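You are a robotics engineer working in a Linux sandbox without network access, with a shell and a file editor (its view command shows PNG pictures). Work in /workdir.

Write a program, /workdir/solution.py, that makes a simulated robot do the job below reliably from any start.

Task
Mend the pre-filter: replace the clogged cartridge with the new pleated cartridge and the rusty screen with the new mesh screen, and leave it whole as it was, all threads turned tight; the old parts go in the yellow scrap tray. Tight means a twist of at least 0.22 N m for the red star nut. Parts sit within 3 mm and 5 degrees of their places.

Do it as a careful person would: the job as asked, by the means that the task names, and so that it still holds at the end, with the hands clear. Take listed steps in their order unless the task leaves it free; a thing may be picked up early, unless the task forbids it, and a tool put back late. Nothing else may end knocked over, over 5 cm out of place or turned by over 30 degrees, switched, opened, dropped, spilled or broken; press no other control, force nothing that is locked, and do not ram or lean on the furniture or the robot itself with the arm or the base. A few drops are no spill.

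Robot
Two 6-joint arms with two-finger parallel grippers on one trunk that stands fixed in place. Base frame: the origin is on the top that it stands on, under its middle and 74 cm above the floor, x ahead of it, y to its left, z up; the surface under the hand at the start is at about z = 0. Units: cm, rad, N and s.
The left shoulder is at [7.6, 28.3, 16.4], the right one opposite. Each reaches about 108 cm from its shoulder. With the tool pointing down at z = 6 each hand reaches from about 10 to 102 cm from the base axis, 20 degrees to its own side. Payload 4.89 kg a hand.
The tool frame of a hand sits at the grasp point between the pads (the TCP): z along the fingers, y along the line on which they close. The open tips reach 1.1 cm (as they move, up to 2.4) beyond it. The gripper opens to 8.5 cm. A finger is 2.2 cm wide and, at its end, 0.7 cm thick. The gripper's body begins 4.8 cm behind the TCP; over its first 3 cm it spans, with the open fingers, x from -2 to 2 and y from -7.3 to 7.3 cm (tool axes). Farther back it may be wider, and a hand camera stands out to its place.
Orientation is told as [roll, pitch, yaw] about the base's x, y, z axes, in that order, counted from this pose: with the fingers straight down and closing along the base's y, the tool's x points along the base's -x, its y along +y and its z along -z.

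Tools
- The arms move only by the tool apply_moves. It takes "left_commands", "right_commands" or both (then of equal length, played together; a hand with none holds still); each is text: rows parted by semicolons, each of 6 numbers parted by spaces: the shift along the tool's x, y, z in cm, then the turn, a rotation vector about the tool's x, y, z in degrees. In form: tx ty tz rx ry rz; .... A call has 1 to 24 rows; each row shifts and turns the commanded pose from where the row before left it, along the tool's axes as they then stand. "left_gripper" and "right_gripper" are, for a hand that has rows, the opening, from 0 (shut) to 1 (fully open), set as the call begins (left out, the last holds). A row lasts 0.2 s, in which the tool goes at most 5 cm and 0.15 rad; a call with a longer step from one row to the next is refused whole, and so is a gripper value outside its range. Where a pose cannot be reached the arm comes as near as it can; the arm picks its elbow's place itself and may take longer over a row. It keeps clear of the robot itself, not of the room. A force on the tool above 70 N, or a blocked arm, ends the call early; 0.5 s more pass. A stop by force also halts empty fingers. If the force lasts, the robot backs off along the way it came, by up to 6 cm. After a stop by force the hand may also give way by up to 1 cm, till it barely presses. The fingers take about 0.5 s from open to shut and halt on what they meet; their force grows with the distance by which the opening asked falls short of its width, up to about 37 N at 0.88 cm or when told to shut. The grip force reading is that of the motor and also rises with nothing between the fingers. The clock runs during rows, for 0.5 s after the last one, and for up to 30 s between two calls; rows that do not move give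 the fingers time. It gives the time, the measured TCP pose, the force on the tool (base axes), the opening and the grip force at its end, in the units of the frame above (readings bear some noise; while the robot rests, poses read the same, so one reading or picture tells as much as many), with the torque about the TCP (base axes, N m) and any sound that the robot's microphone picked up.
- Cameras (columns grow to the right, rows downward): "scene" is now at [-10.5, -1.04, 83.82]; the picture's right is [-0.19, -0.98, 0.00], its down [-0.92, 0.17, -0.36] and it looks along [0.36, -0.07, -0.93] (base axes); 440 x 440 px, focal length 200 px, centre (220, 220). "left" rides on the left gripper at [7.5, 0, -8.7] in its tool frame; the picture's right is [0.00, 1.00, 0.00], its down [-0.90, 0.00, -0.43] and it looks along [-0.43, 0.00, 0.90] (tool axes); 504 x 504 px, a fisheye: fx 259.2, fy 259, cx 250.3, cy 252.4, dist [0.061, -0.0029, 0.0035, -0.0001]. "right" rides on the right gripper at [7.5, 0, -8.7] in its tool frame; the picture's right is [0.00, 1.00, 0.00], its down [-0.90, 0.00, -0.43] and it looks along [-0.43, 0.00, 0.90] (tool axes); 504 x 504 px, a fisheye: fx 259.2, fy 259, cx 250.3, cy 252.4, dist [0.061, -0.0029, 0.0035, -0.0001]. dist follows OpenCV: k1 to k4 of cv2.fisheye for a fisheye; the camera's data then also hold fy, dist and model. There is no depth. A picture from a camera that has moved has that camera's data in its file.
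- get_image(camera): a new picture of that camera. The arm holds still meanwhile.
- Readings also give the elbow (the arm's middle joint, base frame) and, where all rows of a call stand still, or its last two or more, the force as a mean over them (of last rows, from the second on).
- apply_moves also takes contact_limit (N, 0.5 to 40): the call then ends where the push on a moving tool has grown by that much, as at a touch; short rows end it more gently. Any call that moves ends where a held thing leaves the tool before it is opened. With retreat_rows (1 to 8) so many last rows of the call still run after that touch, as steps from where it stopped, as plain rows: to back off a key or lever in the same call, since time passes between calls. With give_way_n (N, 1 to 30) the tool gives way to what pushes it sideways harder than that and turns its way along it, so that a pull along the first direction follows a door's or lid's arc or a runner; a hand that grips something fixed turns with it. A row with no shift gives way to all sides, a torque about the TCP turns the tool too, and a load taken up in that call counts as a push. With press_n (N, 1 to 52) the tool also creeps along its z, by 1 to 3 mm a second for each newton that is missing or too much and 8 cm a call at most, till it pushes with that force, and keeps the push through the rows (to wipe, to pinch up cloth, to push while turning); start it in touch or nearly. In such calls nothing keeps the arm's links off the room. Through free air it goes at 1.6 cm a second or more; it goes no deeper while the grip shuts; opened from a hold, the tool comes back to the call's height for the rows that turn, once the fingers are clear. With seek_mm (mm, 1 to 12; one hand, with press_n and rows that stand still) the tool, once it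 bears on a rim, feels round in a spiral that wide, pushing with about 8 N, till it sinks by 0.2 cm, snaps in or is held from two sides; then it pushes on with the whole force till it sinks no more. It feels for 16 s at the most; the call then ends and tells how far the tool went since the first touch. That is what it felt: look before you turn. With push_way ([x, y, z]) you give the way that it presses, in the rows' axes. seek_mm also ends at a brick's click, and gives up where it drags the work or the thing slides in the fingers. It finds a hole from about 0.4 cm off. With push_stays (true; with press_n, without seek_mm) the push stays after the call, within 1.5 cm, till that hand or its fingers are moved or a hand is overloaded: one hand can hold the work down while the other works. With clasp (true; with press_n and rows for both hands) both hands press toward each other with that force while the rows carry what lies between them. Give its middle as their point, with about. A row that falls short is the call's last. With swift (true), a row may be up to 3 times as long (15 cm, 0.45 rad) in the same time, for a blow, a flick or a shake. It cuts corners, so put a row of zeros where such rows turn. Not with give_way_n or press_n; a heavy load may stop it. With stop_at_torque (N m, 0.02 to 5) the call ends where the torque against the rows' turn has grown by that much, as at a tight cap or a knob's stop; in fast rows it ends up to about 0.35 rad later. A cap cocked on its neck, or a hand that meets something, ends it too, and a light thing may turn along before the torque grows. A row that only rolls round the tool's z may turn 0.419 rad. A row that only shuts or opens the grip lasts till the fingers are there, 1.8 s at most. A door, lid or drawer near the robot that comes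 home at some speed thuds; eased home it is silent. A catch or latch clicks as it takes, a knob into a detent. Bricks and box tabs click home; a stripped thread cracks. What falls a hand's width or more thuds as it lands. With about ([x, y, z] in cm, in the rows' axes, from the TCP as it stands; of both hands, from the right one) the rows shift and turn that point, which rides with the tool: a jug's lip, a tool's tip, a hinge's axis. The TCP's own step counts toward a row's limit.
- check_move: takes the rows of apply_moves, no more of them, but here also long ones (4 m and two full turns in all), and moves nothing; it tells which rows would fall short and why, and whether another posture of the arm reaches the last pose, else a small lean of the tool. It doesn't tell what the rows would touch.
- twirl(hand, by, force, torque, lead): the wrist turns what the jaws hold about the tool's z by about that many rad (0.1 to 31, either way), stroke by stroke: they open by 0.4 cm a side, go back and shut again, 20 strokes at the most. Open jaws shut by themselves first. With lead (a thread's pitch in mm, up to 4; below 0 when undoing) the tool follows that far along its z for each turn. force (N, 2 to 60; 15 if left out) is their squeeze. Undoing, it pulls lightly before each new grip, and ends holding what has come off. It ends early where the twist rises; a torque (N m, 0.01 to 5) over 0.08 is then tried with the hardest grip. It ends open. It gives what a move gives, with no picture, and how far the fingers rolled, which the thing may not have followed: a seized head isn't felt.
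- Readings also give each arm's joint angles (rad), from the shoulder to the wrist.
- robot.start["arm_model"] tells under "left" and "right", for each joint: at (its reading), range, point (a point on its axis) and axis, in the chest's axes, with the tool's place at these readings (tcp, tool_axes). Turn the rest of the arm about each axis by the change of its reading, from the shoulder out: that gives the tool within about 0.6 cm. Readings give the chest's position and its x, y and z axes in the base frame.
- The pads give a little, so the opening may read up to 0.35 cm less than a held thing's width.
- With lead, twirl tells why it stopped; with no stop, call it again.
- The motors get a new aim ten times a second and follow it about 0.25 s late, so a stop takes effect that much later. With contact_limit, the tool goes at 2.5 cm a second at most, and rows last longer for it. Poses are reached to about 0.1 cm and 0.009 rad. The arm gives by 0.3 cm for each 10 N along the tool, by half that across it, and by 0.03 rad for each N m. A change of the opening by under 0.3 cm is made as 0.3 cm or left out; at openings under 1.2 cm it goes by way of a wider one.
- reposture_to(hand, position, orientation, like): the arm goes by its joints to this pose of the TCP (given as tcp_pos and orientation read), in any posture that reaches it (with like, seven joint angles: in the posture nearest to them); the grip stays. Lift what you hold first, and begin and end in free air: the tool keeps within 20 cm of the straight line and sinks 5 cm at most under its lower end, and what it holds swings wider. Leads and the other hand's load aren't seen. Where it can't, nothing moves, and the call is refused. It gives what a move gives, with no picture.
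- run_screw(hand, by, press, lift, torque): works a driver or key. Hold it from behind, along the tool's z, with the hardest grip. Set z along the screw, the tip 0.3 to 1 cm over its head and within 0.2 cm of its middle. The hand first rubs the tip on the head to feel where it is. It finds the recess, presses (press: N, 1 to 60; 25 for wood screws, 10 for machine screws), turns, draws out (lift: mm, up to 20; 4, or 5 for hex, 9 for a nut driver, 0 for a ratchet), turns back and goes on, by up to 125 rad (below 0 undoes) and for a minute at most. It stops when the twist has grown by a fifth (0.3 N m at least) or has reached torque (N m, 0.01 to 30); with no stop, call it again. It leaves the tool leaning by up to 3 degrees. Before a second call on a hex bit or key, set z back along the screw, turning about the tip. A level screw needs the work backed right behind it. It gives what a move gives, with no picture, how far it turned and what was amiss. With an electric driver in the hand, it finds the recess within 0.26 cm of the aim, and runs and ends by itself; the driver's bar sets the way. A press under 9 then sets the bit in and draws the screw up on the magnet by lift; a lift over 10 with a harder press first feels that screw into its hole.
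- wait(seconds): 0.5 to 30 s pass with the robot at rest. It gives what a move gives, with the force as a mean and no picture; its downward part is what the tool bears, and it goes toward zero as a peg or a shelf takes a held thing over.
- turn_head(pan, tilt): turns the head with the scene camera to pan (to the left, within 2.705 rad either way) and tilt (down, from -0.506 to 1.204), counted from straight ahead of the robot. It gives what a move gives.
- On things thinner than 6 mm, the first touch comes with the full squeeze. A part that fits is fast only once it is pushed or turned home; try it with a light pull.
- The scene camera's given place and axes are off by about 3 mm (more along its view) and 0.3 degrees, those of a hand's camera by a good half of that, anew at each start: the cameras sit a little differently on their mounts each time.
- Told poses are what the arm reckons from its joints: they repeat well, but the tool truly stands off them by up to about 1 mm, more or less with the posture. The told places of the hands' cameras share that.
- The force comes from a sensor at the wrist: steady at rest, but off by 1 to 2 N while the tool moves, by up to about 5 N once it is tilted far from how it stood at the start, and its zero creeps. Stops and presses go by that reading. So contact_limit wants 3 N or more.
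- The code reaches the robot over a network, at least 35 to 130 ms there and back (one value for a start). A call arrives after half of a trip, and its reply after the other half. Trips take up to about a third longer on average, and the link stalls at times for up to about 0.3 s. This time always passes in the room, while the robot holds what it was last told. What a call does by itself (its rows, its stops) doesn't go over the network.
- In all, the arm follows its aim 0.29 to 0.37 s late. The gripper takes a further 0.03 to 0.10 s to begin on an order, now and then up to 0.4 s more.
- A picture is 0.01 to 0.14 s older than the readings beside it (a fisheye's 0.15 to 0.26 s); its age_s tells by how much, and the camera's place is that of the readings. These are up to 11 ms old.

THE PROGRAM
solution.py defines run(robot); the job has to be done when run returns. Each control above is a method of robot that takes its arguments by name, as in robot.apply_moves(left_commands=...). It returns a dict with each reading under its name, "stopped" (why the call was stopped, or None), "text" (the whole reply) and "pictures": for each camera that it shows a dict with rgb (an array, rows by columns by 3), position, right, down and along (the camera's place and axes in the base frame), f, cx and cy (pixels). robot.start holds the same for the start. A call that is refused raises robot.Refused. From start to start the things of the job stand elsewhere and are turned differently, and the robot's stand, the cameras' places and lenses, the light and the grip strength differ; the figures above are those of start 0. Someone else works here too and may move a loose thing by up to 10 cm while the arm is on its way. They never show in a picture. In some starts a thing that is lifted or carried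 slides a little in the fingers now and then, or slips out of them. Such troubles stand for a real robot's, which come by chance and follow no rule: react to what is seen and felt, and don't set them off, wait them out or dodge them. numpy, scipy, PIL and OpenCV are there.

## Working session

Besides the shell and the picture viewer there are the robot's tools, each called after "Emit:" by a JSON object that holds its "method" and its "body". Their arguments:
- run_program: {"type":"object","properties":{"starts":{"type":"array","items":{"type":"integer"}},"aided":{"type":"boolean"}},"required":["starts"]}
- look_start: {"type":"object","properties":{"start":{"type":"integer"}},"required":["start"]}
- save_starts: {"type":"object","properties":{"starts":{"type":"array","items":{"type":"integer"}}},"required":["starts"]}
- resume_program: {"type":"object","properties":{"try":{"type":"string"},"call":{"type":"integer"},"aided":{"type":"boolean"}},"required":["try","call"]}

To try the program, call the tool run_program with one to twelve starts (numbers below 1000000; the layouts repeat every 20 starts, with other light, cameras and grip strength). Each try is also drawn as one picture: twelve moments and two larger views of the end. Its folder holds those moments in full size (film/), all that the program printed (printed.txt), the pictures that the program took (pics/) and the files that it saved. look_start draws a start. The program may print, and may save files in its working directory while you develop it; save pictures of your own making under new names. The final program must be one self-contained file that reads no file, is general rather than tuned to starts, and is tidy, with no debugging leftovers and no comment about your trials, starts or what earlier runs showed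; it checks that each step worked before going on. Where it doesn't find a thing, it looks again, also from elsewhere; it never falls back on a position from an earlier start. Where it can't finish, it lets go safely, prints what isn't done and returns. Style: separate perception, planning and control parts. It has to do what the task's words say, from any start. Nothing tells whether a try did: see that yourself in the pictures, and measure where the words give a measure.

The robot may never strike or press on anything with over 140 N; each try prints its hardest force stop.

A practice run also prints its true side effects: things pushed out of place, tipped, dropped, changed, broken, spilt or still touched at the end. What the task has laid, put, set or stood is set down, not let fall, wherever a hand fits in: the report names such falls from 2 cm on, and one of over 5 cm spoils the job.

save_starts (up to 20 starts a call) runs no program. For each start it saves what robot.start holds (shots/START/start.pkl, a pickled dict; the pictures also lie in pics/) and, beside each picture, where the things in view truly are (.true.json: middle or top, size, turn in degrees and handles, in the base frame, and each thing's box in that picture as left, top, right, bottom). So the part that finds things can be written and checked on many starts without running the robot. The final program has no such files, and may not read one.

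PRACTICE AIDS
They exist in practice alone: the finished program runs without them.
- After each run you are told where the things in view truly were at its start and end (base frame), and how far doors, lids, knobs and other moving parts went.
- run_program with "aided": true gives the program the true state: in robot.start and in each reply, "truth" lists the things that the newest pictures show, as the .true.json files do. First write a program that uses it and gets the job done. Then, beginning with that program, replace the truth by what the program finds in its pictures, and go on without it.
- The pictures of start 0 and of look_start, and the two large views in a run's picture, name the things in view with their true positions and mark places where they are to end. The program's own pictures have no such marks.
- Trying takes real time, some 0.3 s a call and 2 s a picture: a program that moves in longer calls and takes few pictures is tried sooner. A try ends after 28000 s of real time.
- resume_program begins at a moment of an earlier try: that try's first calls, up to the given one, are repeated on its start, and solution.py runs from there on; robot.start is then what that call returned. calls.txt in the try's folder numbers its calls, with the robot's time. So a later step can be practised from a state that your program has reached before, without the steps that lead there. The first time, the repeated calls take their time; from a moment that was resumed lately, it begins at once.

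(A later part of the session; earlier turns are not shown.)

```bash
cd /workdir && cat src/a_model.py src/b_perception.py
```

```text
"""Mend the pre-filter: take it apart, scrap the old cartridge and screen, fit the new ones, close it.

The left arm does the work and the right one is folded away. The file has four parts: perception
(outline models fitted to the pictures), planning (arm geometry, clearance, free spots), control
(guarded moves of the hand) and the job itself. Lengths are in cm, angles in degrees unless named rad.
"""
from contextlib import suppress
from dataclasses import dataclass

import cv2
import numpy as np
from scipy.ndimage import map_coordinates
from scipy.optimize import least_squares
from scipy.spatial.transform import Rotation

UP = np.array([0.0, 0.0, 1.0])


class Trouble(Exception):
    """A step cannot be carried through."""


class NoWay(Trouble):
    """No clear route leads to the goal."""


class Slipped(Trouble):
    """The part has left the fingers, or has to be let go."""


@dataclass(frozen=True)
class Part:
    """A round part that sits on the tie rod, and the way it is held."""
    name: str
    colour: str     # of its end faces
    side: str       # the colour of its wall
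    plain: float    # how plainly (0 to 1) the edges inside its silhouette show
    radius: float
    height: float
    bore: float     # radius of its hole
    seat: float     # height of its top over the table when it is fitted
    lean: float     # of the hand that holds it; the rod must pass the palm
    bite: float     # how far under its top the pads take it
    along: float    # how far beyond the TCP they do so


NUT = Part('star nut', 'red', 'red', 1.0, 1.65, 1.8, 0.43, 18.1, 0, 0.95, 1.8)
COLLAR = Part('collar', 'black', 'black', 0.2, 1.21, 1.0, 0.49, 16.3, 0, 0.5, 2.1)
DOME = Part('dome', 'clear', 'clear', 0.3, 2.72, 10.7, 0.45, 15.3, 0, 2.2, 1.0)
OLD_SCREEN = Part('rusty screen', 'grey', 'rust', 1.0, 1.96, 4.5, 0.62, 14.6, 40, 1.5, 0.24)
NEW_SCREEN = Part('mesh screen', 'grey', 'pale', 1.0, 1.96, 4.5, 0.62, 14.6, 40, 1.5, 0.24)
OLD_CARTRIDGE = Part('clogged cartridge', 'blue', 'rust', 1.0, 2.18, 5.5, 0.46, 10.1, 40, 1.6, 0.24)
NEW_CARTRIDGE = Part('pleated cartridge', 'blue', 'pale', 1.0, 2.18, 5.5, 0.46, 10.1, 40, 1.6, 0.24)

ROD_TOP, ROD_TIP_RADIUS, THREAD_PITCH = 17.7, 0.27, 0.125
PLATE_HALF, PLATE_TOP = (4.5, 6.5), 1.2
PORTS_HALF, PORTS_TOP = (1.6, 6.8), 4.4
BOWL_RADIUS, BOWL_TOP = 3.3, 5.4
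BOARD_HALF, BOARD_TOP = (10.0, 27.0), 0.6
TRAY_HALF, TRAY_FLOOR, TRAY_RIM = (8.5, 6.5), 1.0, 3.6
LEAFLET_HALF, LEAFLET_HEIGHT = (7.65, 21.0), 26.5


@dataclass
class Place:
    """Where a part is: the middle of its top face and its axis, foot to top. It may hold many places, row by row."""
    top: np.ndarray
    axis: np.ndarray

    def __getitem__(self, rows):
        return Place(self.top[rows], self.axis[rows])

    def middle(self, part):
        return self.top - self.axis * part.height / 2

    def flipped(self, part):
        return Place(self.top - self.axis * part.height, -self.axis)

    def stands(self):
        return np.abs(self.axis[..., 2]) > 0.7

    def upright(self):
        return np.abs(self.axis[..., 2]) > 0.99


@dataclass
class Rect:
    """A rectangle on the table."""
    centre: np.ndarray
    yaw: float
    half: tuple

    def axes(self):
        c, s = np.cos(np.radians(self.yaw)), np.sin(np.radians(self.yaw))
        return np.array([[c, s], [-s, c]])

    def local(self, points):
        return (points[..., :2] - self.centre) @ self.axes().T

    def outside(self, points):
        """Distance from the rectangle's edge, below zero inside it."""
        return box_distance(np.abs(self.local(points)) - self.half)


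def box_distance(excess):
    return np.linalg.norm(np.maximum(excess, 0), axis=-1) + np.minimum(excess.max(axis=-1), 0)


def dot(first, second):
    return (first * second).sum(-1, keepdims=True)


def length(vectors):
    return np.linalg.norm(vectors, axis=-1, keepdims=True)


def unit(vectors):
    return vectors / (length(vectors) + 1e-12)


def at_height(point, z):
    return np.array([point[0], point[1], z], float)


def level_direction(degrees):
    return np.stack([np.cos(np.radians(degrees)), np.sin(np.radians(degrees)), np.zeros_like(degrees, float)], -1)


def bearing(direction):
    return np.degrees(np.arctan2(direction[1], direction[0]))


def grid(*ranges):
    return np.stack(np.meshgrid(*ranges, indexing='ij'), -1).reshape(-1, len(ranges))


def around(value, reach, step):
    count = int(np.ceil(reach / step))
    return value + step * np.arange(-count, count + 1)


# ------------------------------------------------------------------------------------------ perception

ANY_AXIS = np.vstack([UP, level_direction(np.arange(0, 180, 12)),
                      *(unit(level_direction(np.arange(0, 360, step)) + rise * UP) for rise, step in ((2.0, 60), (0.7, 30)))])
TABLE = Rect(np.array([33.0, 0.0]), 0.0, (39.0, 60.0))
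SURE = 0.2      # least evidence for a part that counts as found


class View:
    """A picture with its camera. `mount` corrects the camera's told place, in the camera's own axes."""

    def __init__(self, picture, mount=(0, 0, 0)):
        self.picture, self.mount = picture, mount
        self.log = np.log(picture['rgb'].astype(np.float32) + 15)
        self.axes = unit(np.array([picture[key] for key in ('right', 'down', 'along')], float))
        self.eye = np.array(picture['position'], float) + mount @ self.axes
        self.slopes = {}
        self.fresh = None       # where it shows something new (0 to 1), once it has been compared

    def project(self, points):
        picture = self.picture
        local = (points - self.eye) @ self.axes.T
        off_axis = np.hypot(local[..., 0], local[..., 1]) + 1e-9
        angle = np.arctan2(off_axis, local[..., 2])
        if picture.get('model') == 'fisheye':
            spread = angle * np.polyval([*picture['dist'][::-1], 1], angle ** 2)
        else:
            spread = np.tan(np.minimum(angle, 1.5))
        focal = np.array([picture['f'], picture.get('fy', picture['f'])])
        return local[..., :2] * (spread / off_axis)[..., None] * focal + [picture['cx'], picture['cy']]

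    def pixel_size(self, point):
        return np.linalg.norm(point - self.eye) / self.picture['f']

    def sample(self, image, pixels):
        return map_coordinates(image, [pixels[..., 1], pixels[..., 0]], order=1, cval=0)

    def compare(self, earlier=None):
        """Note what differs from an earlier view from the same place or, without one, from its surroundings."""
        earlier = earlier or View({**self.picture, 'rgb': cv2.medianBlur(self.picture['rgb'], 61)}, self.mount)
        points = grid(around(self.eye[0], 20, 10), around(self.eye[1], 40, 10), [0])
        warp, _ = cv2.findHomography(earlier.project(points), self.project(points))
        usual = cv2.warpPerspective(earlier.log, warp, self.log.shape[1::-1], borderMode=cv2.BORDER_REPLICATE)
        change = cv2.GaussianBlur(self.log - usual, (0, 0), 1.0)
        self.fresh = np.clip(np.abs(change - np.median(change, axis=(0, 1))).max(-1) / 0.1 - 0.8, 0, 1)
        return self

    def mask(self, colour):
        """Where the picture has this colour, judged by channel ratios so that shade matters little."""
        red, green, blue = np.moveaxis(cv2.GaussianBlur(self.log, (0, 0), 0.8), -1, 0)
        neutral = (np.abs(blue - red - 0.1) < 0.3) & (np.abs(red - green) < 0.2)
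        return {'red': (red - green > 0.35) & (blue - green > -0.3),
                'yellow': (green - blue > 0.4) & (red - green < 0.35),
                'blue': (blue - red > 0.3) & (blue - green > 0.12),
                'grey': neutral & (green < 5.0),
                'black': neutral & (green < 4.6),
                'pale': (np.abs(blue - red - 0.1) < 0.25) & (green > 4.2),
                'rust': (red - blue > 0.3) & (green < 4.8),
                'white': 4 * cv2.morphologyEx(blue - np.abs(red - blue), cv2.MORPH_CLOSE, np.ones((7, 7))),
                'clear': green > 3.8}[colour].astype(np.float32)

    def edge_strength(self, points, tangents, blur):
        """How clearly (0 to 1) the picture has an edge at each point that runs along its tangent."""
        if blur not in self.slopes:
            smooth = cv2.GaussianBlur(self.log, (0, 0), blur)
            shade = smooth.mean(-1, keepdims=True)
            down, right = np.gradient(np.dstack([shade, 1.5 * (smooth - shade)]), axis=(0, 1))
            gain = 2 * np.pi * (blur ** 2 + 1)
            self.slopes[blur] = [gain * (a * b).sum(-1) for a, b in ((right, right), (right, down), (down, down))]
        pixels = self.project(points)
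        u, v = np.moveaxis(unit(self.project(points + 0.01 * tangents) - pixels), -1, 0)
        xx, xy, yy = (self.sample(slope, pixels) for slope in self.slopes[blur])
        across = np.sqrt(np.maximum(xx * v * v - 2 * xy * u * v + yy * u * u, 0))
        along = np.sqrt(np.maximum(xx * u * u + 2 * xy * u * v + yy * v * v, 0))
        excess = np.maximum(across - 1.5 * along, 0)
        return excess / (excess + 0.15)


def ring(axes, count):
    """Unit vectors all round each of the axes."""
    first = unit(np.cross(axes, [0.01, 0.9, 0.4]))[..., None, :]
    angles = np.arange(count)[:, None] * 2 * np.pi / count
    return np.cos(angles) * first + np.sin(angles) * np.cross(axes[..., None, :], first)


def smoothness(part, places, view):
    """How well (0 to 1) circles describe the part's outline: seen from near above, the nut is a star."""
    near = view.pixel_size(places.top.mean(0)) < 0.14
    return 1 - (part is NUT and near) * places.axis[:, 2] ** 2


def outline(part, places, view):
    """The edges that a part shows to the camera at each of many places: their points, tangents and weights."""
    top, axis, eye = places.top[:, None], places.axis[:, None], view.eye
    over = dot(eye - top, axis)
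    level = eye - top - over * axis
    outward = ring(places.axis, 36)
    tangent = np.cross(axis, outward)
    side_pixels = (dot(level, outward) - part.radius) * part.height * view.picture['f'] / (length(eye - top) + part.height / 2) ** 2
    facing = np.clip(side_pixels / 3 - 0.5, 0, 1)
    smooth = smoothness(part, places, view)[:, None, None]
    edges = []
    for centre, ahead in ((top, over), (top - part.height * axis, -over - part.height)):
        share = 1 - part.height / np.maximum(-ahead, part.height)
        crossing = (1 - share) * level + share * part.bore * outward[:, ::2]
        through = np.clip(0.5 + 10 * (part.bore - length(crossing)), 0, 1) * (share > 0) * (part is not DOME)
        edges += [(centre + part.radius * outward, tangent,
                   smooth * np.where(ahead > 0, 1 - facing * (1 - part.plain), facing)),
                  (centre + part.bore * outward[:, ::2], tangent[:, ::2], np.where(ahead > 0, part.plain, through))]
    cosine = np.minimum(part.radius / (length(level) + 1e-9), 1)
    drops = np.linspace(0.1, 0.9, 8)[:, None] * part.height * axis
    shown = np.minimum(part.height * length(np.cross(unit(eye - top), axis)) / part.radius, 2.5) * 0.7
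    for side in (-1, 1):
        flank = cosine * unit(level) + side * np.sqrt(1 - cosine ** 2) * np.cross(axis, unit(level))
        edges.append((top + part.radius * flank - drops, axis, smooth * np.clip(6 - 7 * cosine, 0, 1) * shown))
    return [np.concatenate(column, axis=1) for column in zip(*(np.broadcast_arrays(*edge) for edge in edges))]


def evidence(view, part, places, blur):
    """What a view says for each of the places.

    Edges along the part's outline count for it and missing ones against; so does, in a view that has been
    compared, what is new and what is not inside the outline.
    """
    points, tangents, weights = outline(part, places, view)
    scores = ((view.edge_strength(points, tangents, blur) - 0.3) * weights[..., 0]).sum(1)
    scores /= 18 * part.plain + 36 * smoothness(part, places, view)
    if view.fresh is not None:
        inside = 0.8 * points[:, ::3] + 0.2 * places.middle(part)[:, None]
        scores += 0.6 * (view.sample(view.fresh, view.project(inside)).mean(1) - 0.85)
    return scores


def match(views, part, places, blur):
    """The evidence of the best view for each of the places; the others only add to it, as the part may be hidden there."""
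    batches = [places[first:first + 2000] for first in range(0, len(places.top), 2000)]
    scores = np.sort([np.concatenate([evidence(view, part, batch, blur) for batch in batches]) for view in views], axis=0)
    return scores[-1] + np.maximum(scores[:-1], 0).sum(0)


def colour_share(view, part, places):
    """The share of the top face, or of a lying part's wall, that has the part's colour, for each of the places."""
    face = places.top[:, None] + (0.4 * part.bore + 0.55 * part.radius) * ring(places.axis, 9)
    across = part.radius * unit(np.cross(places.axis, view.eye - places.top))
    drops, offsets = grid([0.25, 0.5, 0.75], [-0.6, 0, 0.6]).T[..., None]
    wall = places.top[:, None] - drops * part.height * places.axis[:, None] + offsets * across[:, None]
    fresh = 1 if view.fresh is None else view.fresh
    return np.where(places.stands(), *(view.sample(fresh * view.mask(colour), view.project(points)).mean(1)
                                       for colour, points in ((part.colour, face), (part.side, wall))))


def climb(views, part, placed, steps, doubts):
    """Fit the few values that `placed` turns into places; each is zero at first and free by about its doubt."""
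    values = np.zeros(len(steps))
    offsets = grid(*len(steps) * [[0, -1, 1]]) * steps
    for blur, scale in ((2.5, 2.0), (1.5, 1.0), (1.0, 0.5), (1.0, 0.2)):
        for _ in range(8):
            trials = values + scale * offsets
            scores = match(views, part, placed(trials), blur)
            best = np.argmax(scores - 0.005 * np.sum((trials / doubts) ** 2, axis=1))
            values = trials[best]
            if best == 0:
                break
    return placed(values[None])[0], scores[best]


def refine(views, part, place, height_doubt=0.15):
    """Fit a resting part's place to the views: (place, score). One that is not upright may lean on something."""
    sight, tilts = unit(np.mean([view.eye for view in views], axis=0) - place.top), ring(place.axis, 4)[:2]
    pixel = min(view.pixel_size(place.top) for view in views)
    count = 3 if place.upright() else 5

    def placed(values):
        values = np.pad(values, ((0, 0), (0, 5 - count)))
        middles = place.middle(part) + values[:, :2] @ np.eye(3)[:2] + values[:, 2:3] * sight / max(sight[2], 0.5)
        axes = unit(place.axis + values[:, 3:] @ tilts)
        return Place(middles + axes * part.height / 2, axes)

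    doubts = [np.inf, np.inf, height_doubt if count == 3 else 0.6, 0.2, 0.2]
    return climb(views, part, placed, [pixel, pixel, 0.12, 0.04, 0.04][:count], doubts[:count])


def find_among(views, part, places, count=3, least=SURE):
    """Fit the part to the views from the likeliest few of many places. Returns the best fit, or None."""
    share = np.max([colour_share(view, part, places) for view in views], axis=0)
    places, share = places[share > 0.55], share[share > 0.55]
    if not len(share):
        return None
    scores = share * (match(views, part, places, 2.5) + 1)
    fits = []
    while len(fits) < count and scores.max() > 0:
        guess = places[scores.argmax()]
        fits.append(refine(views, part, guess))
        alike = (length(places.middle(part) - guess.middle(part)) < part.radius) & (np.abs(dot(places.axis, guess.axis)) > 0.95)
        scores[alike[:, 0]] = 0
    place, score = max(fits, key=lambda fit: fit[1] + 0.05 * fit[0].upright())
    return place if score > least else None


def spots_near(view, near, reach):
    """Points on the table round a point, as close together as the picture can tell them apart."""
    step = max(2 * view.pixel_size(near), reach / 70)
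    spots = grid(around(near[0], reach, step), around(near[1], reach, step))
    return spots[np.linalg.norm(spots - near[:2], axis=1) < reach + step]


def find_standing(view, part, world, near, reach):
    """The part standing within `reach` of a point, or None."""
    return find_among([view], part, world.resting_places(part, spots_near(view, near, reach), [UP]))


def find_standing_anywhere(views, part, world):
    """The part standing somewhere under the camera in one of the views, or None."""
    places = (find_standing(View(view.picture, view.mount), part, world, at_height(view.eye, 0), 34) for view in views)
    return next(filter(None, places), None)


def find_stray(views, part, world):
    """The part in any attitude among what is new in the compared views, or None."""
    spots = TABLE.centre + grid(*(around(0, half, 0.5) for half in TABLE.half))
    middles = np.column_stack([spots, world.floor(spots) + part.radius])
    fresh = sum(view.sample(cv2.blur(view.fresh, (7, 7)), view.project(middles)) for view in views)
    return find_among(views, part, world.resting_places(part, spots[fresh > 0.3 * len(views)], ANY_AXIS), 8, 1.5 * SURE)


def find_nut_on_rod(view, near, reach):
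    spots = spots_near(view, at_height(near, NUT.seat), reach)
    tops = np.column_stack([spots, np.full(len(spots), NUT.seat)])
    return find_among([view], NUT, Place(tops, np.broadcast_to(UP, tops.shape)))


def find_held(view, part, expected):
    """The part in the fingers, which may have slid down since it was last seen, or None."""
    ahead = unit(np.cross(view.axes[0], UP))

    def placed(values):
        return Place(expected.top - values[:, :1] * UP + values[:, 1:] * ahead, np.tile(expected.axis, (len(values), 1)))

    doubts = np.array([0.7, 0.4 if part.lean else 0.005])
    guesses = grid(np.arange(-0.3, 2.5, 0.1), around(0, 0.8, 0.1) if part.lean else [0])
    guess = guesses[np.argmax(evidence(view, part, placed(guesses), 1.5) - 0.005 * np.sum((guesses / doubts) ** 2, axis=1))]
    place, score = climb([view], part, lambda values: placed(guess + values), [0.05, 0.03], doubts)
    return place if score > SURE / 2 else None


def find_rod_tip(view, near, reach):
    """The rod's flat tip, a bright disc in a darker ring, or None."""
    outward = ring(UP, 16)
    shade = cv2.GaussianBlur(view.log.mean(-1), (0, 0), 0.7)
    tip, contrast = at_height(near, ROD_TOP), 0
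    for span, step in ((reach, 0.08), (0.2, 0.02)):
        tips = grid(around(tip[0], span, step), around(tip[1], span, step), [ROD_TOP])
        inner, outer = (view.sample(shade, view.project(tips[:, None] + factor * ROD_TIP_RADIUS * outward))
                        for factor in (0.7, 1.4))
        scores = np.sort(inner - outer, axis=1)[:, :12].mean(1)
        contrast = scores.max()
        tip = tips[scores >= contrast - 0.1 * abs(contrast)].mean(0) if step < 0.05 else tips[scores.argmax()]
    return tip[:2] if contrast > 0.15 else None


def calibrate(sightings):
    """The rod's axis and the hand camera's offset, from the nut's top as it was found in several views."""
    def misses(values):
        top, mount = at_height(values, NUT.seat), values[2:]
        aside = [np.cross(top - view.eye - mount @ view.axes, unit(seen - view.eye)) for view, seen in sightings]
        return np.concatenate([np.ravel(aside) / 0.02, mount / 0.17])

    values = least_squares(misses, np.r_[sightings[0][1][:2], 0, 0, 0]).x
    return values[:2], values[2:]


def find_rectangle(views, colours, half, face, middles, yaws):
    """Find a rectangular face of one colour: (Rect, score from 0 to 1).

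    `face` holds its middle and its two half sides, in the axes of the Rect that it stands on.
    """
    middle, first, second = np.array(face, float)
    steps = np.linspace(-0.9, 0.9, 7)[:, None]
    masks = [sum(view.mask(colour) for colour in colours) for view in views]

    def border(margin):
        return middle + np.vstack([sign * (out + margin * unit(out)) + steps * along
                                   for out, along in ((first, second), (second, first)) for sign in (-1, 1)])

    def shown(poses, points):
        cos, sin = np.cos(np.radians(poses[:, 2:])), np.sin(np.radians(poses[:, 2:]))
        x, y, z = points.T
        placed = np.stack([poses[:, :1] + cos * x - sin * y, poses[:, 1:2] + sin * x + cos * y, z + 0 * cos], -1)
        return np.array([view.sample(mask, view.project(placed)) for view, mask in zip(views, masks)])

    poses = np.array([(*xy, yaw) for xy in middles for yaw in yaws])
    for margin, step, turn in ((1.5, 0.5, 2.0), (0.7, 0.15, 0.6), (0.5, 0.1, 0.3)):
        scores = np.clip(shown(poses, border(-margin)) - shown(poses, border(margin)), -1, 1).mean((0, 2))
        x, y, yaw = poses[scores > scores.max() - 0.005].mean(0) if margin < 1 else poses[scores.argmax()]
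        poses = grid(around(x, 4 * step, step), around(y, 4 * step, step), around(yaw, 4 * turn, turn))
    return Rect(np.array([x, y]), yaw, half), scores.max()


def level_face(half, z):
    return (0, 0, z), (half[0], 0, 0), (0, half[1], 0)


WORK_AREA = grid(np.arange(5, 62, 1.5), np.arange(-40, 41, 1.5))


def find_board(views):
    return find_rectangle(views, ('blue', 'yellow'), BOARD_HALF, level_face(BOARD_HALF, BOARD_TOP), WORK_AREA, range(-90, 90, 6))


def find_tray(views, near=None):
    middles = WORK_AREA if near is None else near + grid(*2 * [around(0, 12, 1.5)])
    return find_rectangle(views, ('yellow',), TRAY_HALF, level_face(TRAY_HALF, TRAY_RIM), middles, range(-90, 90, 10))


def find_leaflet(views):
    depth, width = LEAFLET_HALF
    face = ((0, 0, LEAFLET_HEIGHT / 2), (depth, 0, LEAFLET_HEIGHT / 2), (0, width, 0))
    return find_rectangle(views, ('white',), LEAFLET_HALF, face, WORK_AREA, range(-60, 61, 5))
```

```bash
cd /workdir && cat src/c_planning.py src/d_control.py
```

```text
# -------------------------------------------------------------------------------------------- planning

DOWN = np.diag([-1.0, 1.0, -1.0])       # the tool's axes with the fingers straight down
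CRUISE = 25.0                           # height of the TCP between places
FULL_OPENING = 8.5


def turn_about_z(degrees):
    return Rotation.from_euler('z', degrees, degrees=True)


@dataclass
class Pose:
    """A pose of the TCP. The heading is not wrapped, so it also tells how far the wrist is wound."""
    position: np.ndarray
    heading: float
    swing: np.ndarray       # rotation vector (rad) away from straight down, in the heading's axes

    @classmethod
    def of(cls, position, rotation, near_heading):
        across = (turn_about_z(-near_heading) * rotation).apply([0, 1, 0])
        heading = near_heading + np.degrees(np.arctan2(-across[0], across[1]))
        return cls(np.array(position, float), heading, (turn_about_z(-heading) * rotation).as_rotvec())

    @classmethod
    def leaning(cls, position, heading, lean=0.0):
        return cls(np.array(position, float), heading, np.radians([0.0, lean, 0.0]))

    def rotation(self):
        return turn_about_z(self.heading) * Rotation.from_rotvec(self.swing)

    def axes(self):
        return self.rotation().as_matrix() @ DOWN

    def shifted(self, shift):
        return Pose(self.position + shift, self.heading, self.swing)

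    def raised_to(self, z):
        return self.shifted(UP * max(z - self.position[2], 0))

    def way_out(self):
        """The steepest way up along which the open fingers pass what is between them."""
        across = self.axes()[:, 1]
        return unit(UP - across[2] * across)

    def backed_off(self, distance):
        """The pose so far back on the way in, which is straight down but for its last piece."""
        return self.shifted(min(distance, 4.5) * self.way_out() + max(distance - 4.5, 0) * UP)

    def toward(self, other, share):
        return Pose(*(a + share * (b - a) for a, b in zip(vars(self).values(), vars(other).values())))

    def to_tool(self, place):
        return Place((place.top - self.position) @ self.axes(), place.axis @ self.axes())

    def to_base(self, place):
        return Place(self.position + self.axes() @ place.top, self.axes() @ place.axis)


@dataclass
class Grip:
    """A pose of the hand round a part at a place, and how far the fingers open for it."""
    pose: Pose
    place: Place
    opening: float


def hold_for(part, lean, along=None):
    """The part's place in the tool's axes when a hand that leans so far holds it upright."""
    axis = Pose.leaning([0, 0, 0], 0, lean).axes()[2]
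    return Place((along or part.along) * UP + part.bite * axis, axis)


def lean_of(hold):
    return np.degrees(np.arctan2(hold.axis[0], -hold.axis[2]))


def opening_for(part):
    return 2 * part.radius + (2.6 if part.lean else 2.2)


def tip_length(opening):
    """How far the fingertips reach beyond the TCP."""
    return np.sqrt(5.71 ** 2 - (opening / 2 - 0.49) ** 2) - 3.25


def lowest_tip(pose, opening):
    """The lowest point of the fingertips' ends; of level ones, that midway between the fingers."""
    x, y, z = pose.axes().T
    return (pose.position + tip_length(opening) * z - 1.1 * x * np.clip(20 * x[2], -1, 1)
            - (opening / 2 + 0.7) * y * np.clip(20 * y[2], -1, 1))


def meets_pads(part, pose, place):
    """Whether the shut fingers would have the part's widest line well between their pads."""
    hold = pose.to_tool(place)
    x, _, z = (hold.top - np.linspace(0.1, 0.9, 17)[:, None] * part.height * hold.axis).T
    return np.any((np.abs(x) < 0.9) & (z < tip_length(2 * part.radius) - 0.25))


def pose_for(hold, place, heading):
    """The pose that puts a part, held like that, at this place. The heading turns the hand about the part's axis."""
    plain = Pose.leaning([0, 0, 0], heading, lean_of(hold))
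    axis = plain.to_base(hold).axis
    righting = Rotation.from_rotvec(unit(np.cross(axis, place.axis)) * np.arccos(np.clip(axis @ place.axis, -1, 1)))
    pose = Pose.of([0, 0, 0], righting * plain.rotation(), heading if place.upright() else -40)
    return pose.shifted(place.top - pose.to_base(hold).top)


def interpolate(start, waypoints, step, turn_step=0.13):
    """Poses from the start through the waypoints, at most `step` cm and `turn_step` rad apart."""
    poses = []
    for goal in waypoints:
        angle = np.hypot(np.radians(goal.heading - start.heading), np.linalg.norm(goal.swing - start.swing))
        count = max(1, int(np.ceil(max(np.linalg.norm(goal.position - start.position) / step, angle / turn_step))))
        poses += [start.toward(goal, (i + 1) / count) for i in range(count)]
        start = goal
    return poses


def hand_spheres(opening):
    """Spheres (x, y, z, radius) in the tool's axes that cover the fingers, the gripper and its camera."""
    tip = tip_length(opening)
    finger = [(x, opening / 2 + 0.35, tip - 0.35, 0.4) for x in (-0.75, 0, 0.75)]
    finger += [(x, opening / 2 + 0.45, tip - back, 0.65) for x in (-0.55, 0.55) for back in (1.3, 2.4, 3.5)]
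    finger += [(0, opening / 2 + 1.4, tip - 4.0, 1.4), (0, opening / 2 + 1.9, tip - 5.5, 1.5),
               (0, 2.5, -6.2, 1.9), (0, 5.0, -6.8, 1.9), (0, 5.0, -8.8, 1.9)]
    body = [(0, 0, -10, 3.9), (0, 0, -13, 3.9), (4.5, 0, -12, 2.5), (7.5, 0, -10.5, 2.6)]
    return np.vstack([finger, np.array(finger) * [1, -1, 1, 1], body])


def part_spheres(part, place):
    drops = np.linspace(0, part.height, 4)[:, None]
    return np.column_stack([place.top - drops * place.axis, np.full(4, part.radius)])


class Arm:
    """The left arm's links for a pose of its tool, with the elbow up."""
    SHOULDER_OFFSET, ELBOW_OFFSET, WRIST_OFFSET, WRIST_LENGTH, TOOL_LENGTH = 13.8, 13.1, 12.7, 10.0, 24.2
    UPPER_ARM, FOREARM = 42.5, 39.2

    def __init__(self, start):
        self.base = np.array(start['arm_model']['left']['point'][0]) + start['chest position']

    def spheres(self, pose):
        """Spheres (x, y, z, radius) along the links, or None where the pose is out of reach."""
        pointing = pose.axes()[:, 2]
        wrist = pose.position - self.TOOL_LENGTH * pointing
        x, y, _ = wrist - self.base
        sine = (self.SHOULDER_OFFSET - self.ELBOW_OFFSET + self.WRIST_OFFSET) / np.hypot(x, y)
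        if sine > 0.95:
            return None
        azimuth = np.arctan2(y, x) + np.arcsin(sine)
        hinge = np.array([-np.sin(azimuth), np.cos(azimuth), 0])
        middle = wrist - self.WRIST_LENGTH * unit(np.cross(pointing, hinge))
        forearm_end = middle + self.WRIST_OFFSET * hinge
        shoulder = self.base - (self.SHOULDER_OFFSET - self.ELBOW_OFFSET) * hinge
        span = np.linalg.norm(forearm_end - shoulder)
        way = (forearm_end - shoulder) / span
        along = (span ** 2 + self.UPPER_ARM ** 2 - self.FOREARM ** 2) / (2 * span)
        if along > self.UPPER_ARM:
            return None
        elbow = shoulder + along * way + np.sqrt(self.UPPER_ARM ** 2 - along ** 2) * np.cross(way, hinge)
        beside = -self.ELBOW_OFFSET * hinge
        links = [(shoulder + beside, elbow + beside, 6.5), (elbow, forearm_end, 5.0),
                 (forearm_end + 2 * hinge, middle, 5.0), (middle + 0.2 * (middle - wrist), wrist, 5.0),
                 (wrist - 2 * pointing, wrist + 10 * pointing, 5.0)]
        return np.vstack([np.linspace([*a, radius], [*b, radius], 2 + int(np.linalg.norm(a - b) / 3))
                          for a, b, radius in links])


def cylinder_distance(points, place, radius, height):
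    offset = points - place.top
    axial = offset @ place.axis
    radial = np.linalg.norm(offset - axial[..., None] * place.axis, axis=-1)
    return box_distance(np.stack([radial - radius, np.abs(axial + height / 2) - height / 2], -1))


def block_distance(points, rect, top):
    return box_distance(np.stack([rect.outside(points), points[..., 2] - top], -1))


@dataclass
class World:
    """What is known of the things on the table."""
    board: Rect
    tray: Rect
    leaflet: Rect
    rod: np.ndarray     # where its axis meets the table
    fitted: dict        # the heights of the tops of the parts on the rod
    loose: dict         # the places of the parts that rest elsewhere

    def under_rod(self, half):
        return Rect(self.rod, self.board.yaw, half)

    def floor(self, spots):
        """The height of what a thing would rest on at each spot."""
        levels = ((self.tray, TRAY_FLOOR), (self.under_rod(PLATE_HALF), PLATE_TOP), (self.board, BOARD_TOP))
        return np.select([rect.outside(spots) < 0 for rect, _ in levels], [top for _, top in levels])

    def on_level_ground(self, part, place):
        """Whether a standing part is clear of the edges that could tip it."""
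        return not any(-0.3 < rect.outside(place.top) < part.radius + 1.0 for rect in (self.board, self.under_rod(PLATE_HALF)))

    def in_tray(self, part):
        return part in self.loose and self.tray.outside(self.loose[part].middle(part)) < -1.5

    def move_tray(self, tray):
        """Note a new place of the tray, and of what it holds."""
        for part in filter(self.in_tray, self.loose):
            self.loose[part].top = at_height(tray.centre + self.tray.local(self.loose[part].top) @ tray.axes(),
                                             self.loose[part].top[2])
        self.tray = tray

    def resting_places(self, part, spots, axes):
        """The places of a part that rests on each of the spots with each of the axes, where nothing else is."""
        spots = np.column_stack([spots, self.floor(spots)])
        spots = spots[(self.distance(spots + UP, (part,)) > 0.4) & (self.leaflet.outside(spots) > 0)]
        spots, axes = np.repeat(spots, len(axes), axis=0), np.tile(axes, (len(spots), 1))
        rise = np.abs(axes[:, 2:]) * part.height / 2 + length(axes[:, :2]) * part.radius
        return Place(spots + rise * UP + axes * part.height / 2, axes)

    def distance(self, points, skip=()):
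        """How far the points are from the nearest thing, leaving out the skipped parts or the 'filter'."""
        z = points[..., 2]
        depth, width = self.leaflet.half
        across, along = np.moveaxis(self.leaflet.local(points), -1, 0)
        slope = unit(np.array([-LEAFLET_HEIGHT, 2 * depth]))
        distances = [box_distance(np.stack([(across + depth) * slope[0] + z * slope[1], np.abs(along) - width,
                                            z - LEAFLET_HEIGHT], -1)),
                     box_distance(np.stack([np.abs(self.tray.outside(points) + 0.2) - 0.3, z - TRAY_RIM], -1))]
        if 'filter' not in skip:
            distances += [cylinder_distance(points, Place(at_height(self.rod, top), UP), radius, top)
                          for radius, top in ((BOWL_RADIUS, BOWL_TOP), (DOME.radius, NUT.seat))]
            distances.append(block_distance(points, self.under_rod(PORTS_HALF), PORTS_TOP))
        distances += [cylinder_distance(points, place, part.radius, part.height)
                      for part, place in self.loose.items() if part not in skip]
        return np.min(distances, axis=0)

    def on_rod(self, height):
        return Place(at_height(self.rod, height), UP)


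class Planner:
    """Chooses grips, routes and free spots that keep the arm, the hand and its load clear of the things."""

    def __init__(self, arm, world):
        self.arm, self.world = arm, world

    def clearance(self, poses, opening, load=(), skip=()):
        """The least gap along the poses, or the first below zero. `load` holds a held part's spheres in the tool's axes."""
        tool = np.vstack([hand_spheres(opening), *load])
        body = tool[:, 2] < -4
        least = np.inf
        for pose in poses:
            links = self.arm.spheres(pose)
            if links is None:
                return -np.inf
            points = pose.position + tool[:, :3] @ pose.axes().T
            least = min(least, np.min(self.world.distance(points, skip) - tool[:, 3]),
                        np.min((points[:, 2] - self.world.floor(points) - tool[:, 3])[body]),
                        np.min(np.minimum(self.world.distance(links[:, :3]), links[:, 2]) - links[:, 3] - 1.0))
            if least < 0:
                break
        return least

    def off_the_floor(self, part, pose, opening):
        """The pose, drawn back as far as the fingertips need, open or shut on the part."""
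        tips = np.array([lowest_tip(pose, width) for width in (opening, 2 * part.radius)])
        return pose.shifted(pose.way_out() / pose.way_out()[2] * max(0, *(self.world.floor(tips) + 0.15 - tips[:, 2])))

    def approaches(self, part, hold, place, preferred=-20, opening=None):
        """Grips that have the part, held like that, at the place and that can be come down to, the best first."""
        opening = opening or opening_for(part)
        skip = (part, 'filter') if np.linalg.norm(place.top[:2] - self.world.rod) < 1 else (part,)
        ranked = []
        for heading in np.arange(-220, 140, 10) + (0 if place.upright() else bearing(place.axis)):
            pose = pose_for(hold, place, heading)
            roll = np.degrees(np.arccos(pose.way_out()[2]))
            if np.linalg.norm(pose.swing) > np.radians(65) or roll > 45:
                continue
            pose = self.off_the_floor(part, pose, opening)
            entry = pose.backed_off(4.5)
            gap = self.clearance(interpolate(pose, [pose, entry, entry.raised_to(CRUISE)], 2.5), opening, skip=skip)
            if gap > 0.05:
                cost = abs(pose.heading - preferred) / 60 + roll / 12 - min(gap, 2.5)
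                ranked.append((cost, heading, Grip(pose, place, opening)))
        return [grip for *_, grip in sorted(ranked)]

    def grips(self, part, place, rights_it=False):
        """Ways to take a resting part, the best first.

        One that lies is best taken with a lean that lets the hand stand it up by a quarter turn, and a dome that
        stands on its head with one that lets it be laid down. In a corner the fingers open less and go less deep.
        """
        ends = [place, place.flipped(part)]
        if place.stands():
            leans = dict.fromkeys((part.lean, 0, 15, -15, 30)) if place.axis[2] > 0 else (40, -40)
            options = [(lean, end) for lean in leans for end in ends if end.axis[2] > 0]
        else:
            options = [(lean, end) for lean in (-35, 55, -45, 45) for end in (ends[:1] if part is DOME else ends)]
            options += [(lean, end) for lean in (() if rights_it else (90, -90, 70, -70, 50, -50)) for end in ends]
        snug = (2 * part.radius + 1.1, tip_length(2 * part.radius) - 0.4)
        for opening, along in [(opening_for(part), part.along)] + [snug] * (not rights_it):
            for lean, end in options:
                for grip in self.approaches(part, hold_for(part, lean, along), end, opening=opening):
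                    if meets_pads(part, grip.pose, end):
                        yield Grip(grip.pose, place if part is DOME else end, opening)

    def routes(self, start, goal, opening, load):
        """Clear ways up, across and down to the goal, the shortest first."""
        hang = max((np.linalg.norm(sphere[:3]) for spheres in load for sphere in spheres), default=0)
        for extra in (0, 7, 14):
            height = max(CRUISE, NUT.seat + 2 + hang) + extra
            up, over = start.raised_to(height), goal.raised_to(height)
            middle = up.toward(over, 0.5)
            outer = at_height([self.world.rod[0] + 11, 0.5 * middle.position[1]], middle.position[2])
            for across in ([over], [Pose(outer, middle.heading, 0.5 * middle.swing), over]):
                if self.clearance(interpolate(up, across, 3.0), opening, load) > 0.1:
                    yield [up, *across, goal]

    def level_places(self, part, wish, axes=(UP,)):
        """Free, level places on the board or the table, the nearest to the wish first."""
        world = self.world
        spots = grid(np.arange(12, 50, 1.0), np.arange(-35, 36, 1.0))
        points = np.column_stack([spots, np.full(len(spots), 2.0)])
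        size = part.radius if axes[0][2] else max(part.radius, 0.3 * part.height)
        room = np.minimum(world.distance(points, (part,)), world.tray.outside(spots)) - size
        level = np.minimum(np.abs(world.board.outside(spots)), world.under_rod(PLATE_HALF).outside(spots)) > size + 1.4
        costs = np.linalg.norm((spots - wish) * (2, 1), axis=1) - 2 * np.minimum(room, 5)
        return self.spread(part, spots, np.where(level & (room > 2.5), costs, np.inf), axes)

    def parking_places(self, part):
        """Places on the bare table in front of the filter, away from the new parts."""
        return self.level_places(part, self.world.rod + (13.5, -3 if part is DOME else -12))

    def regrip_places(self, part, hold):
        """Places to put a badly held part: upright if the hand can stand it up, else lying where it can do so next."""
        if abs(lean_of(hold)) < 60:
            return self.level_places(part, self.world.rod + (4, 14)) if part.lean else self.parking_places(part)
        lying = self.level_places(part, self.world.rod + (14, 0), level_direction(np.array([-90, 90, -45, 45])))
        return (place for place in lying if any(self.grips(part, place, rights_it=True)))

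    def tray_places(self, part):
        """Free places in the tray; the first part goes to the end near the robot, to leave room for the second."""
        tray = self.world.tray
        spots = tray.centre + grid(np.arange(-4, 4.5, 1.0), np.arange(-2, 2.5, 1.0)) @ tray.axes()
        room = self.world.distance(np.column_stack([spots, np.full(len(spots), 3.0)]), (part,)) - part.radius
        return self.spread(part, spots, np.where(room > 0.5, 0.1 * spots[:, 0] - np.minimum(room, 2.9), np.inf), (UP,))

    def spread(self, part, spots, costs, axes):
        for _ in range(10):
            if not np.isfinite(costs.min()):
                return
            spot = spots[costs.argmin()]
            places = self.world.resting_places(part, spot[None], axes)
            yield from (places[i] for i in range(len(places.top)))
            costs = np.where(np.linalg.norm(spots - spot, axis=1) < 2.5, np.inf, costs)


# --------------------------------------------------------------------------------------------- control

class Hand:
    """One arm: turns poses into rows, and keeps its readings and the pose that it is told to hold."""
    ROWS_PER_CALL = 24

    def __init__(self, robot, side):
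        self.robot, self.side = robot, side
        model = robot.start['arm_model'][side]
        self.winding = np.zeros(7)
        self.winding[[0, 6]] = np.sign([model['axis'][0][2], -np.dot(model['axis'][6], model['tool_axes'][2])])
        self.held_width = None
        self.read(robot.start)
        self.aim = self.pose

    def read(self, reply):
        def reading(name):
            return np.array(reply[f'{self.side}_{name}'], float)

        self.joints, self.width = reading('joint angles'), float(reading('width'))
        self.force, self.torque = reading('contact_force'), reading('torque')
        self.pose = Pose.of(reading('tcp_pos'), Rotation.from_euler('xyz', reading('orientation')),
                            np.degrees(self.winding @ self.joints))

    def rows(self, poses):
        rows = []
        for before, after in zip([self.aim, *poses], poses):
            axes = before.axes()
            turn = Rotation.from_matrix(axes.T @ after.axes()).as_rotvec(degrees=True)
            rows.append(' '.join(f'{value:.4f}' for value in (*(after.position - before.position) @ axes, *turn)))
        return {f'{self.side}_commands': ';'.join(rows)}

    def can_follow(self, waypoints):
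        poses = interpolate(self.aim, waypoints, 8.0, 0.4)
        picks = np.unique(np.linspace(0, len(poses) - 1, self.ROWS_PER_CALL).round().astype(int))
        return 'fall short' not in self.robot.check_move(**self.rows([poses[i] for i in picks]))['text']

    def play(self, poses, opening=None, **options):
        """Run the poses as rows. Returns whether all of them ran; raises if the held part is lost."""
        if opening is not None:
            options[f'{self.side}_gripper'] = min(opening / FULL_OPENING, 1.0)
        for first in range(0, len(poses), self.ROWS_PER_CALL):
            batch = poses[first:first + self.ROWS_PER_CALL]
            reply = self.robot.apply_moves(**self.rows(batch), **options)
            self.read(reply)
            astray = np.linalg.norm(self.pose.position - batch[-1].position) > 0.7
            self.aim = self.pose if reply['stopped'] or astray or 'press_n' in options else batch[-1]
            if self.held_width and (self.width < self.held_width - 0.6 or 'left the tool' in (reply['stopped'] or '')):
                self.held_width = None
                raise Slipped('it slipped out of the fingers')
            if reply['stopped'] or astray:
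                return False
        return True

    def move(self, *waypoints, step=4.5, opening=None):
        """Go through free air and come to rest, so that a picture may follow."""
        if not self.play(interpolate(self.aim, waypoints, step) + 2 * [waypoints[-1]], opening):
            raise Trouble('the arm did not get where it was sent')

    def trim(self, goal, tolerance=0.035):
        """Go to a near pose and take out what the joints' friction leaves of the way."""
        self.move(goal, step=2.5)
        for _ in range(3):
            if np.linalg.norm((self.pose.position - goal.position)[:2]) < tolerance:
                return
            self.aim = self.pose
            self.move(goal)

    def feel(self, goal, limit=4.0, step=0.3):
        """Creep toward a pose. Returns whether something was touched on the way."""
        return not self.play(interpolate(self.aim, [goal], step), contact_limit=limit)

    def press(self, force, seek_mm):
        """Press straight down and feel round for the hole."""
        self.play(2 * [self.aim], press_n=force, seek_mm=seek_mm, push_way=list(-UP @ self.aim.axes()))

    def rest(self, seconds=0.5):
        self.read(self.robot.wait(seconds=seconds))

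    def shut_on(self, part):
        """Shut the fingers. Returns whether they hold something as wide as the part."""
        self.play([self.aim], 0.0)
        if -0.3 < self.width - 2 * part.radius < 0.5:
            self.held_width = self.width
        return bool(self.held_width)

    def open(self, opening):
        self.held_width = None
        self.play([self.aim], opening)

    def middle_heading(self):
        """The heading at which the wrist is in the middle of its range, with the fingers down."""
        return np.degrees(self.winding[0] * self.joints[0])
```

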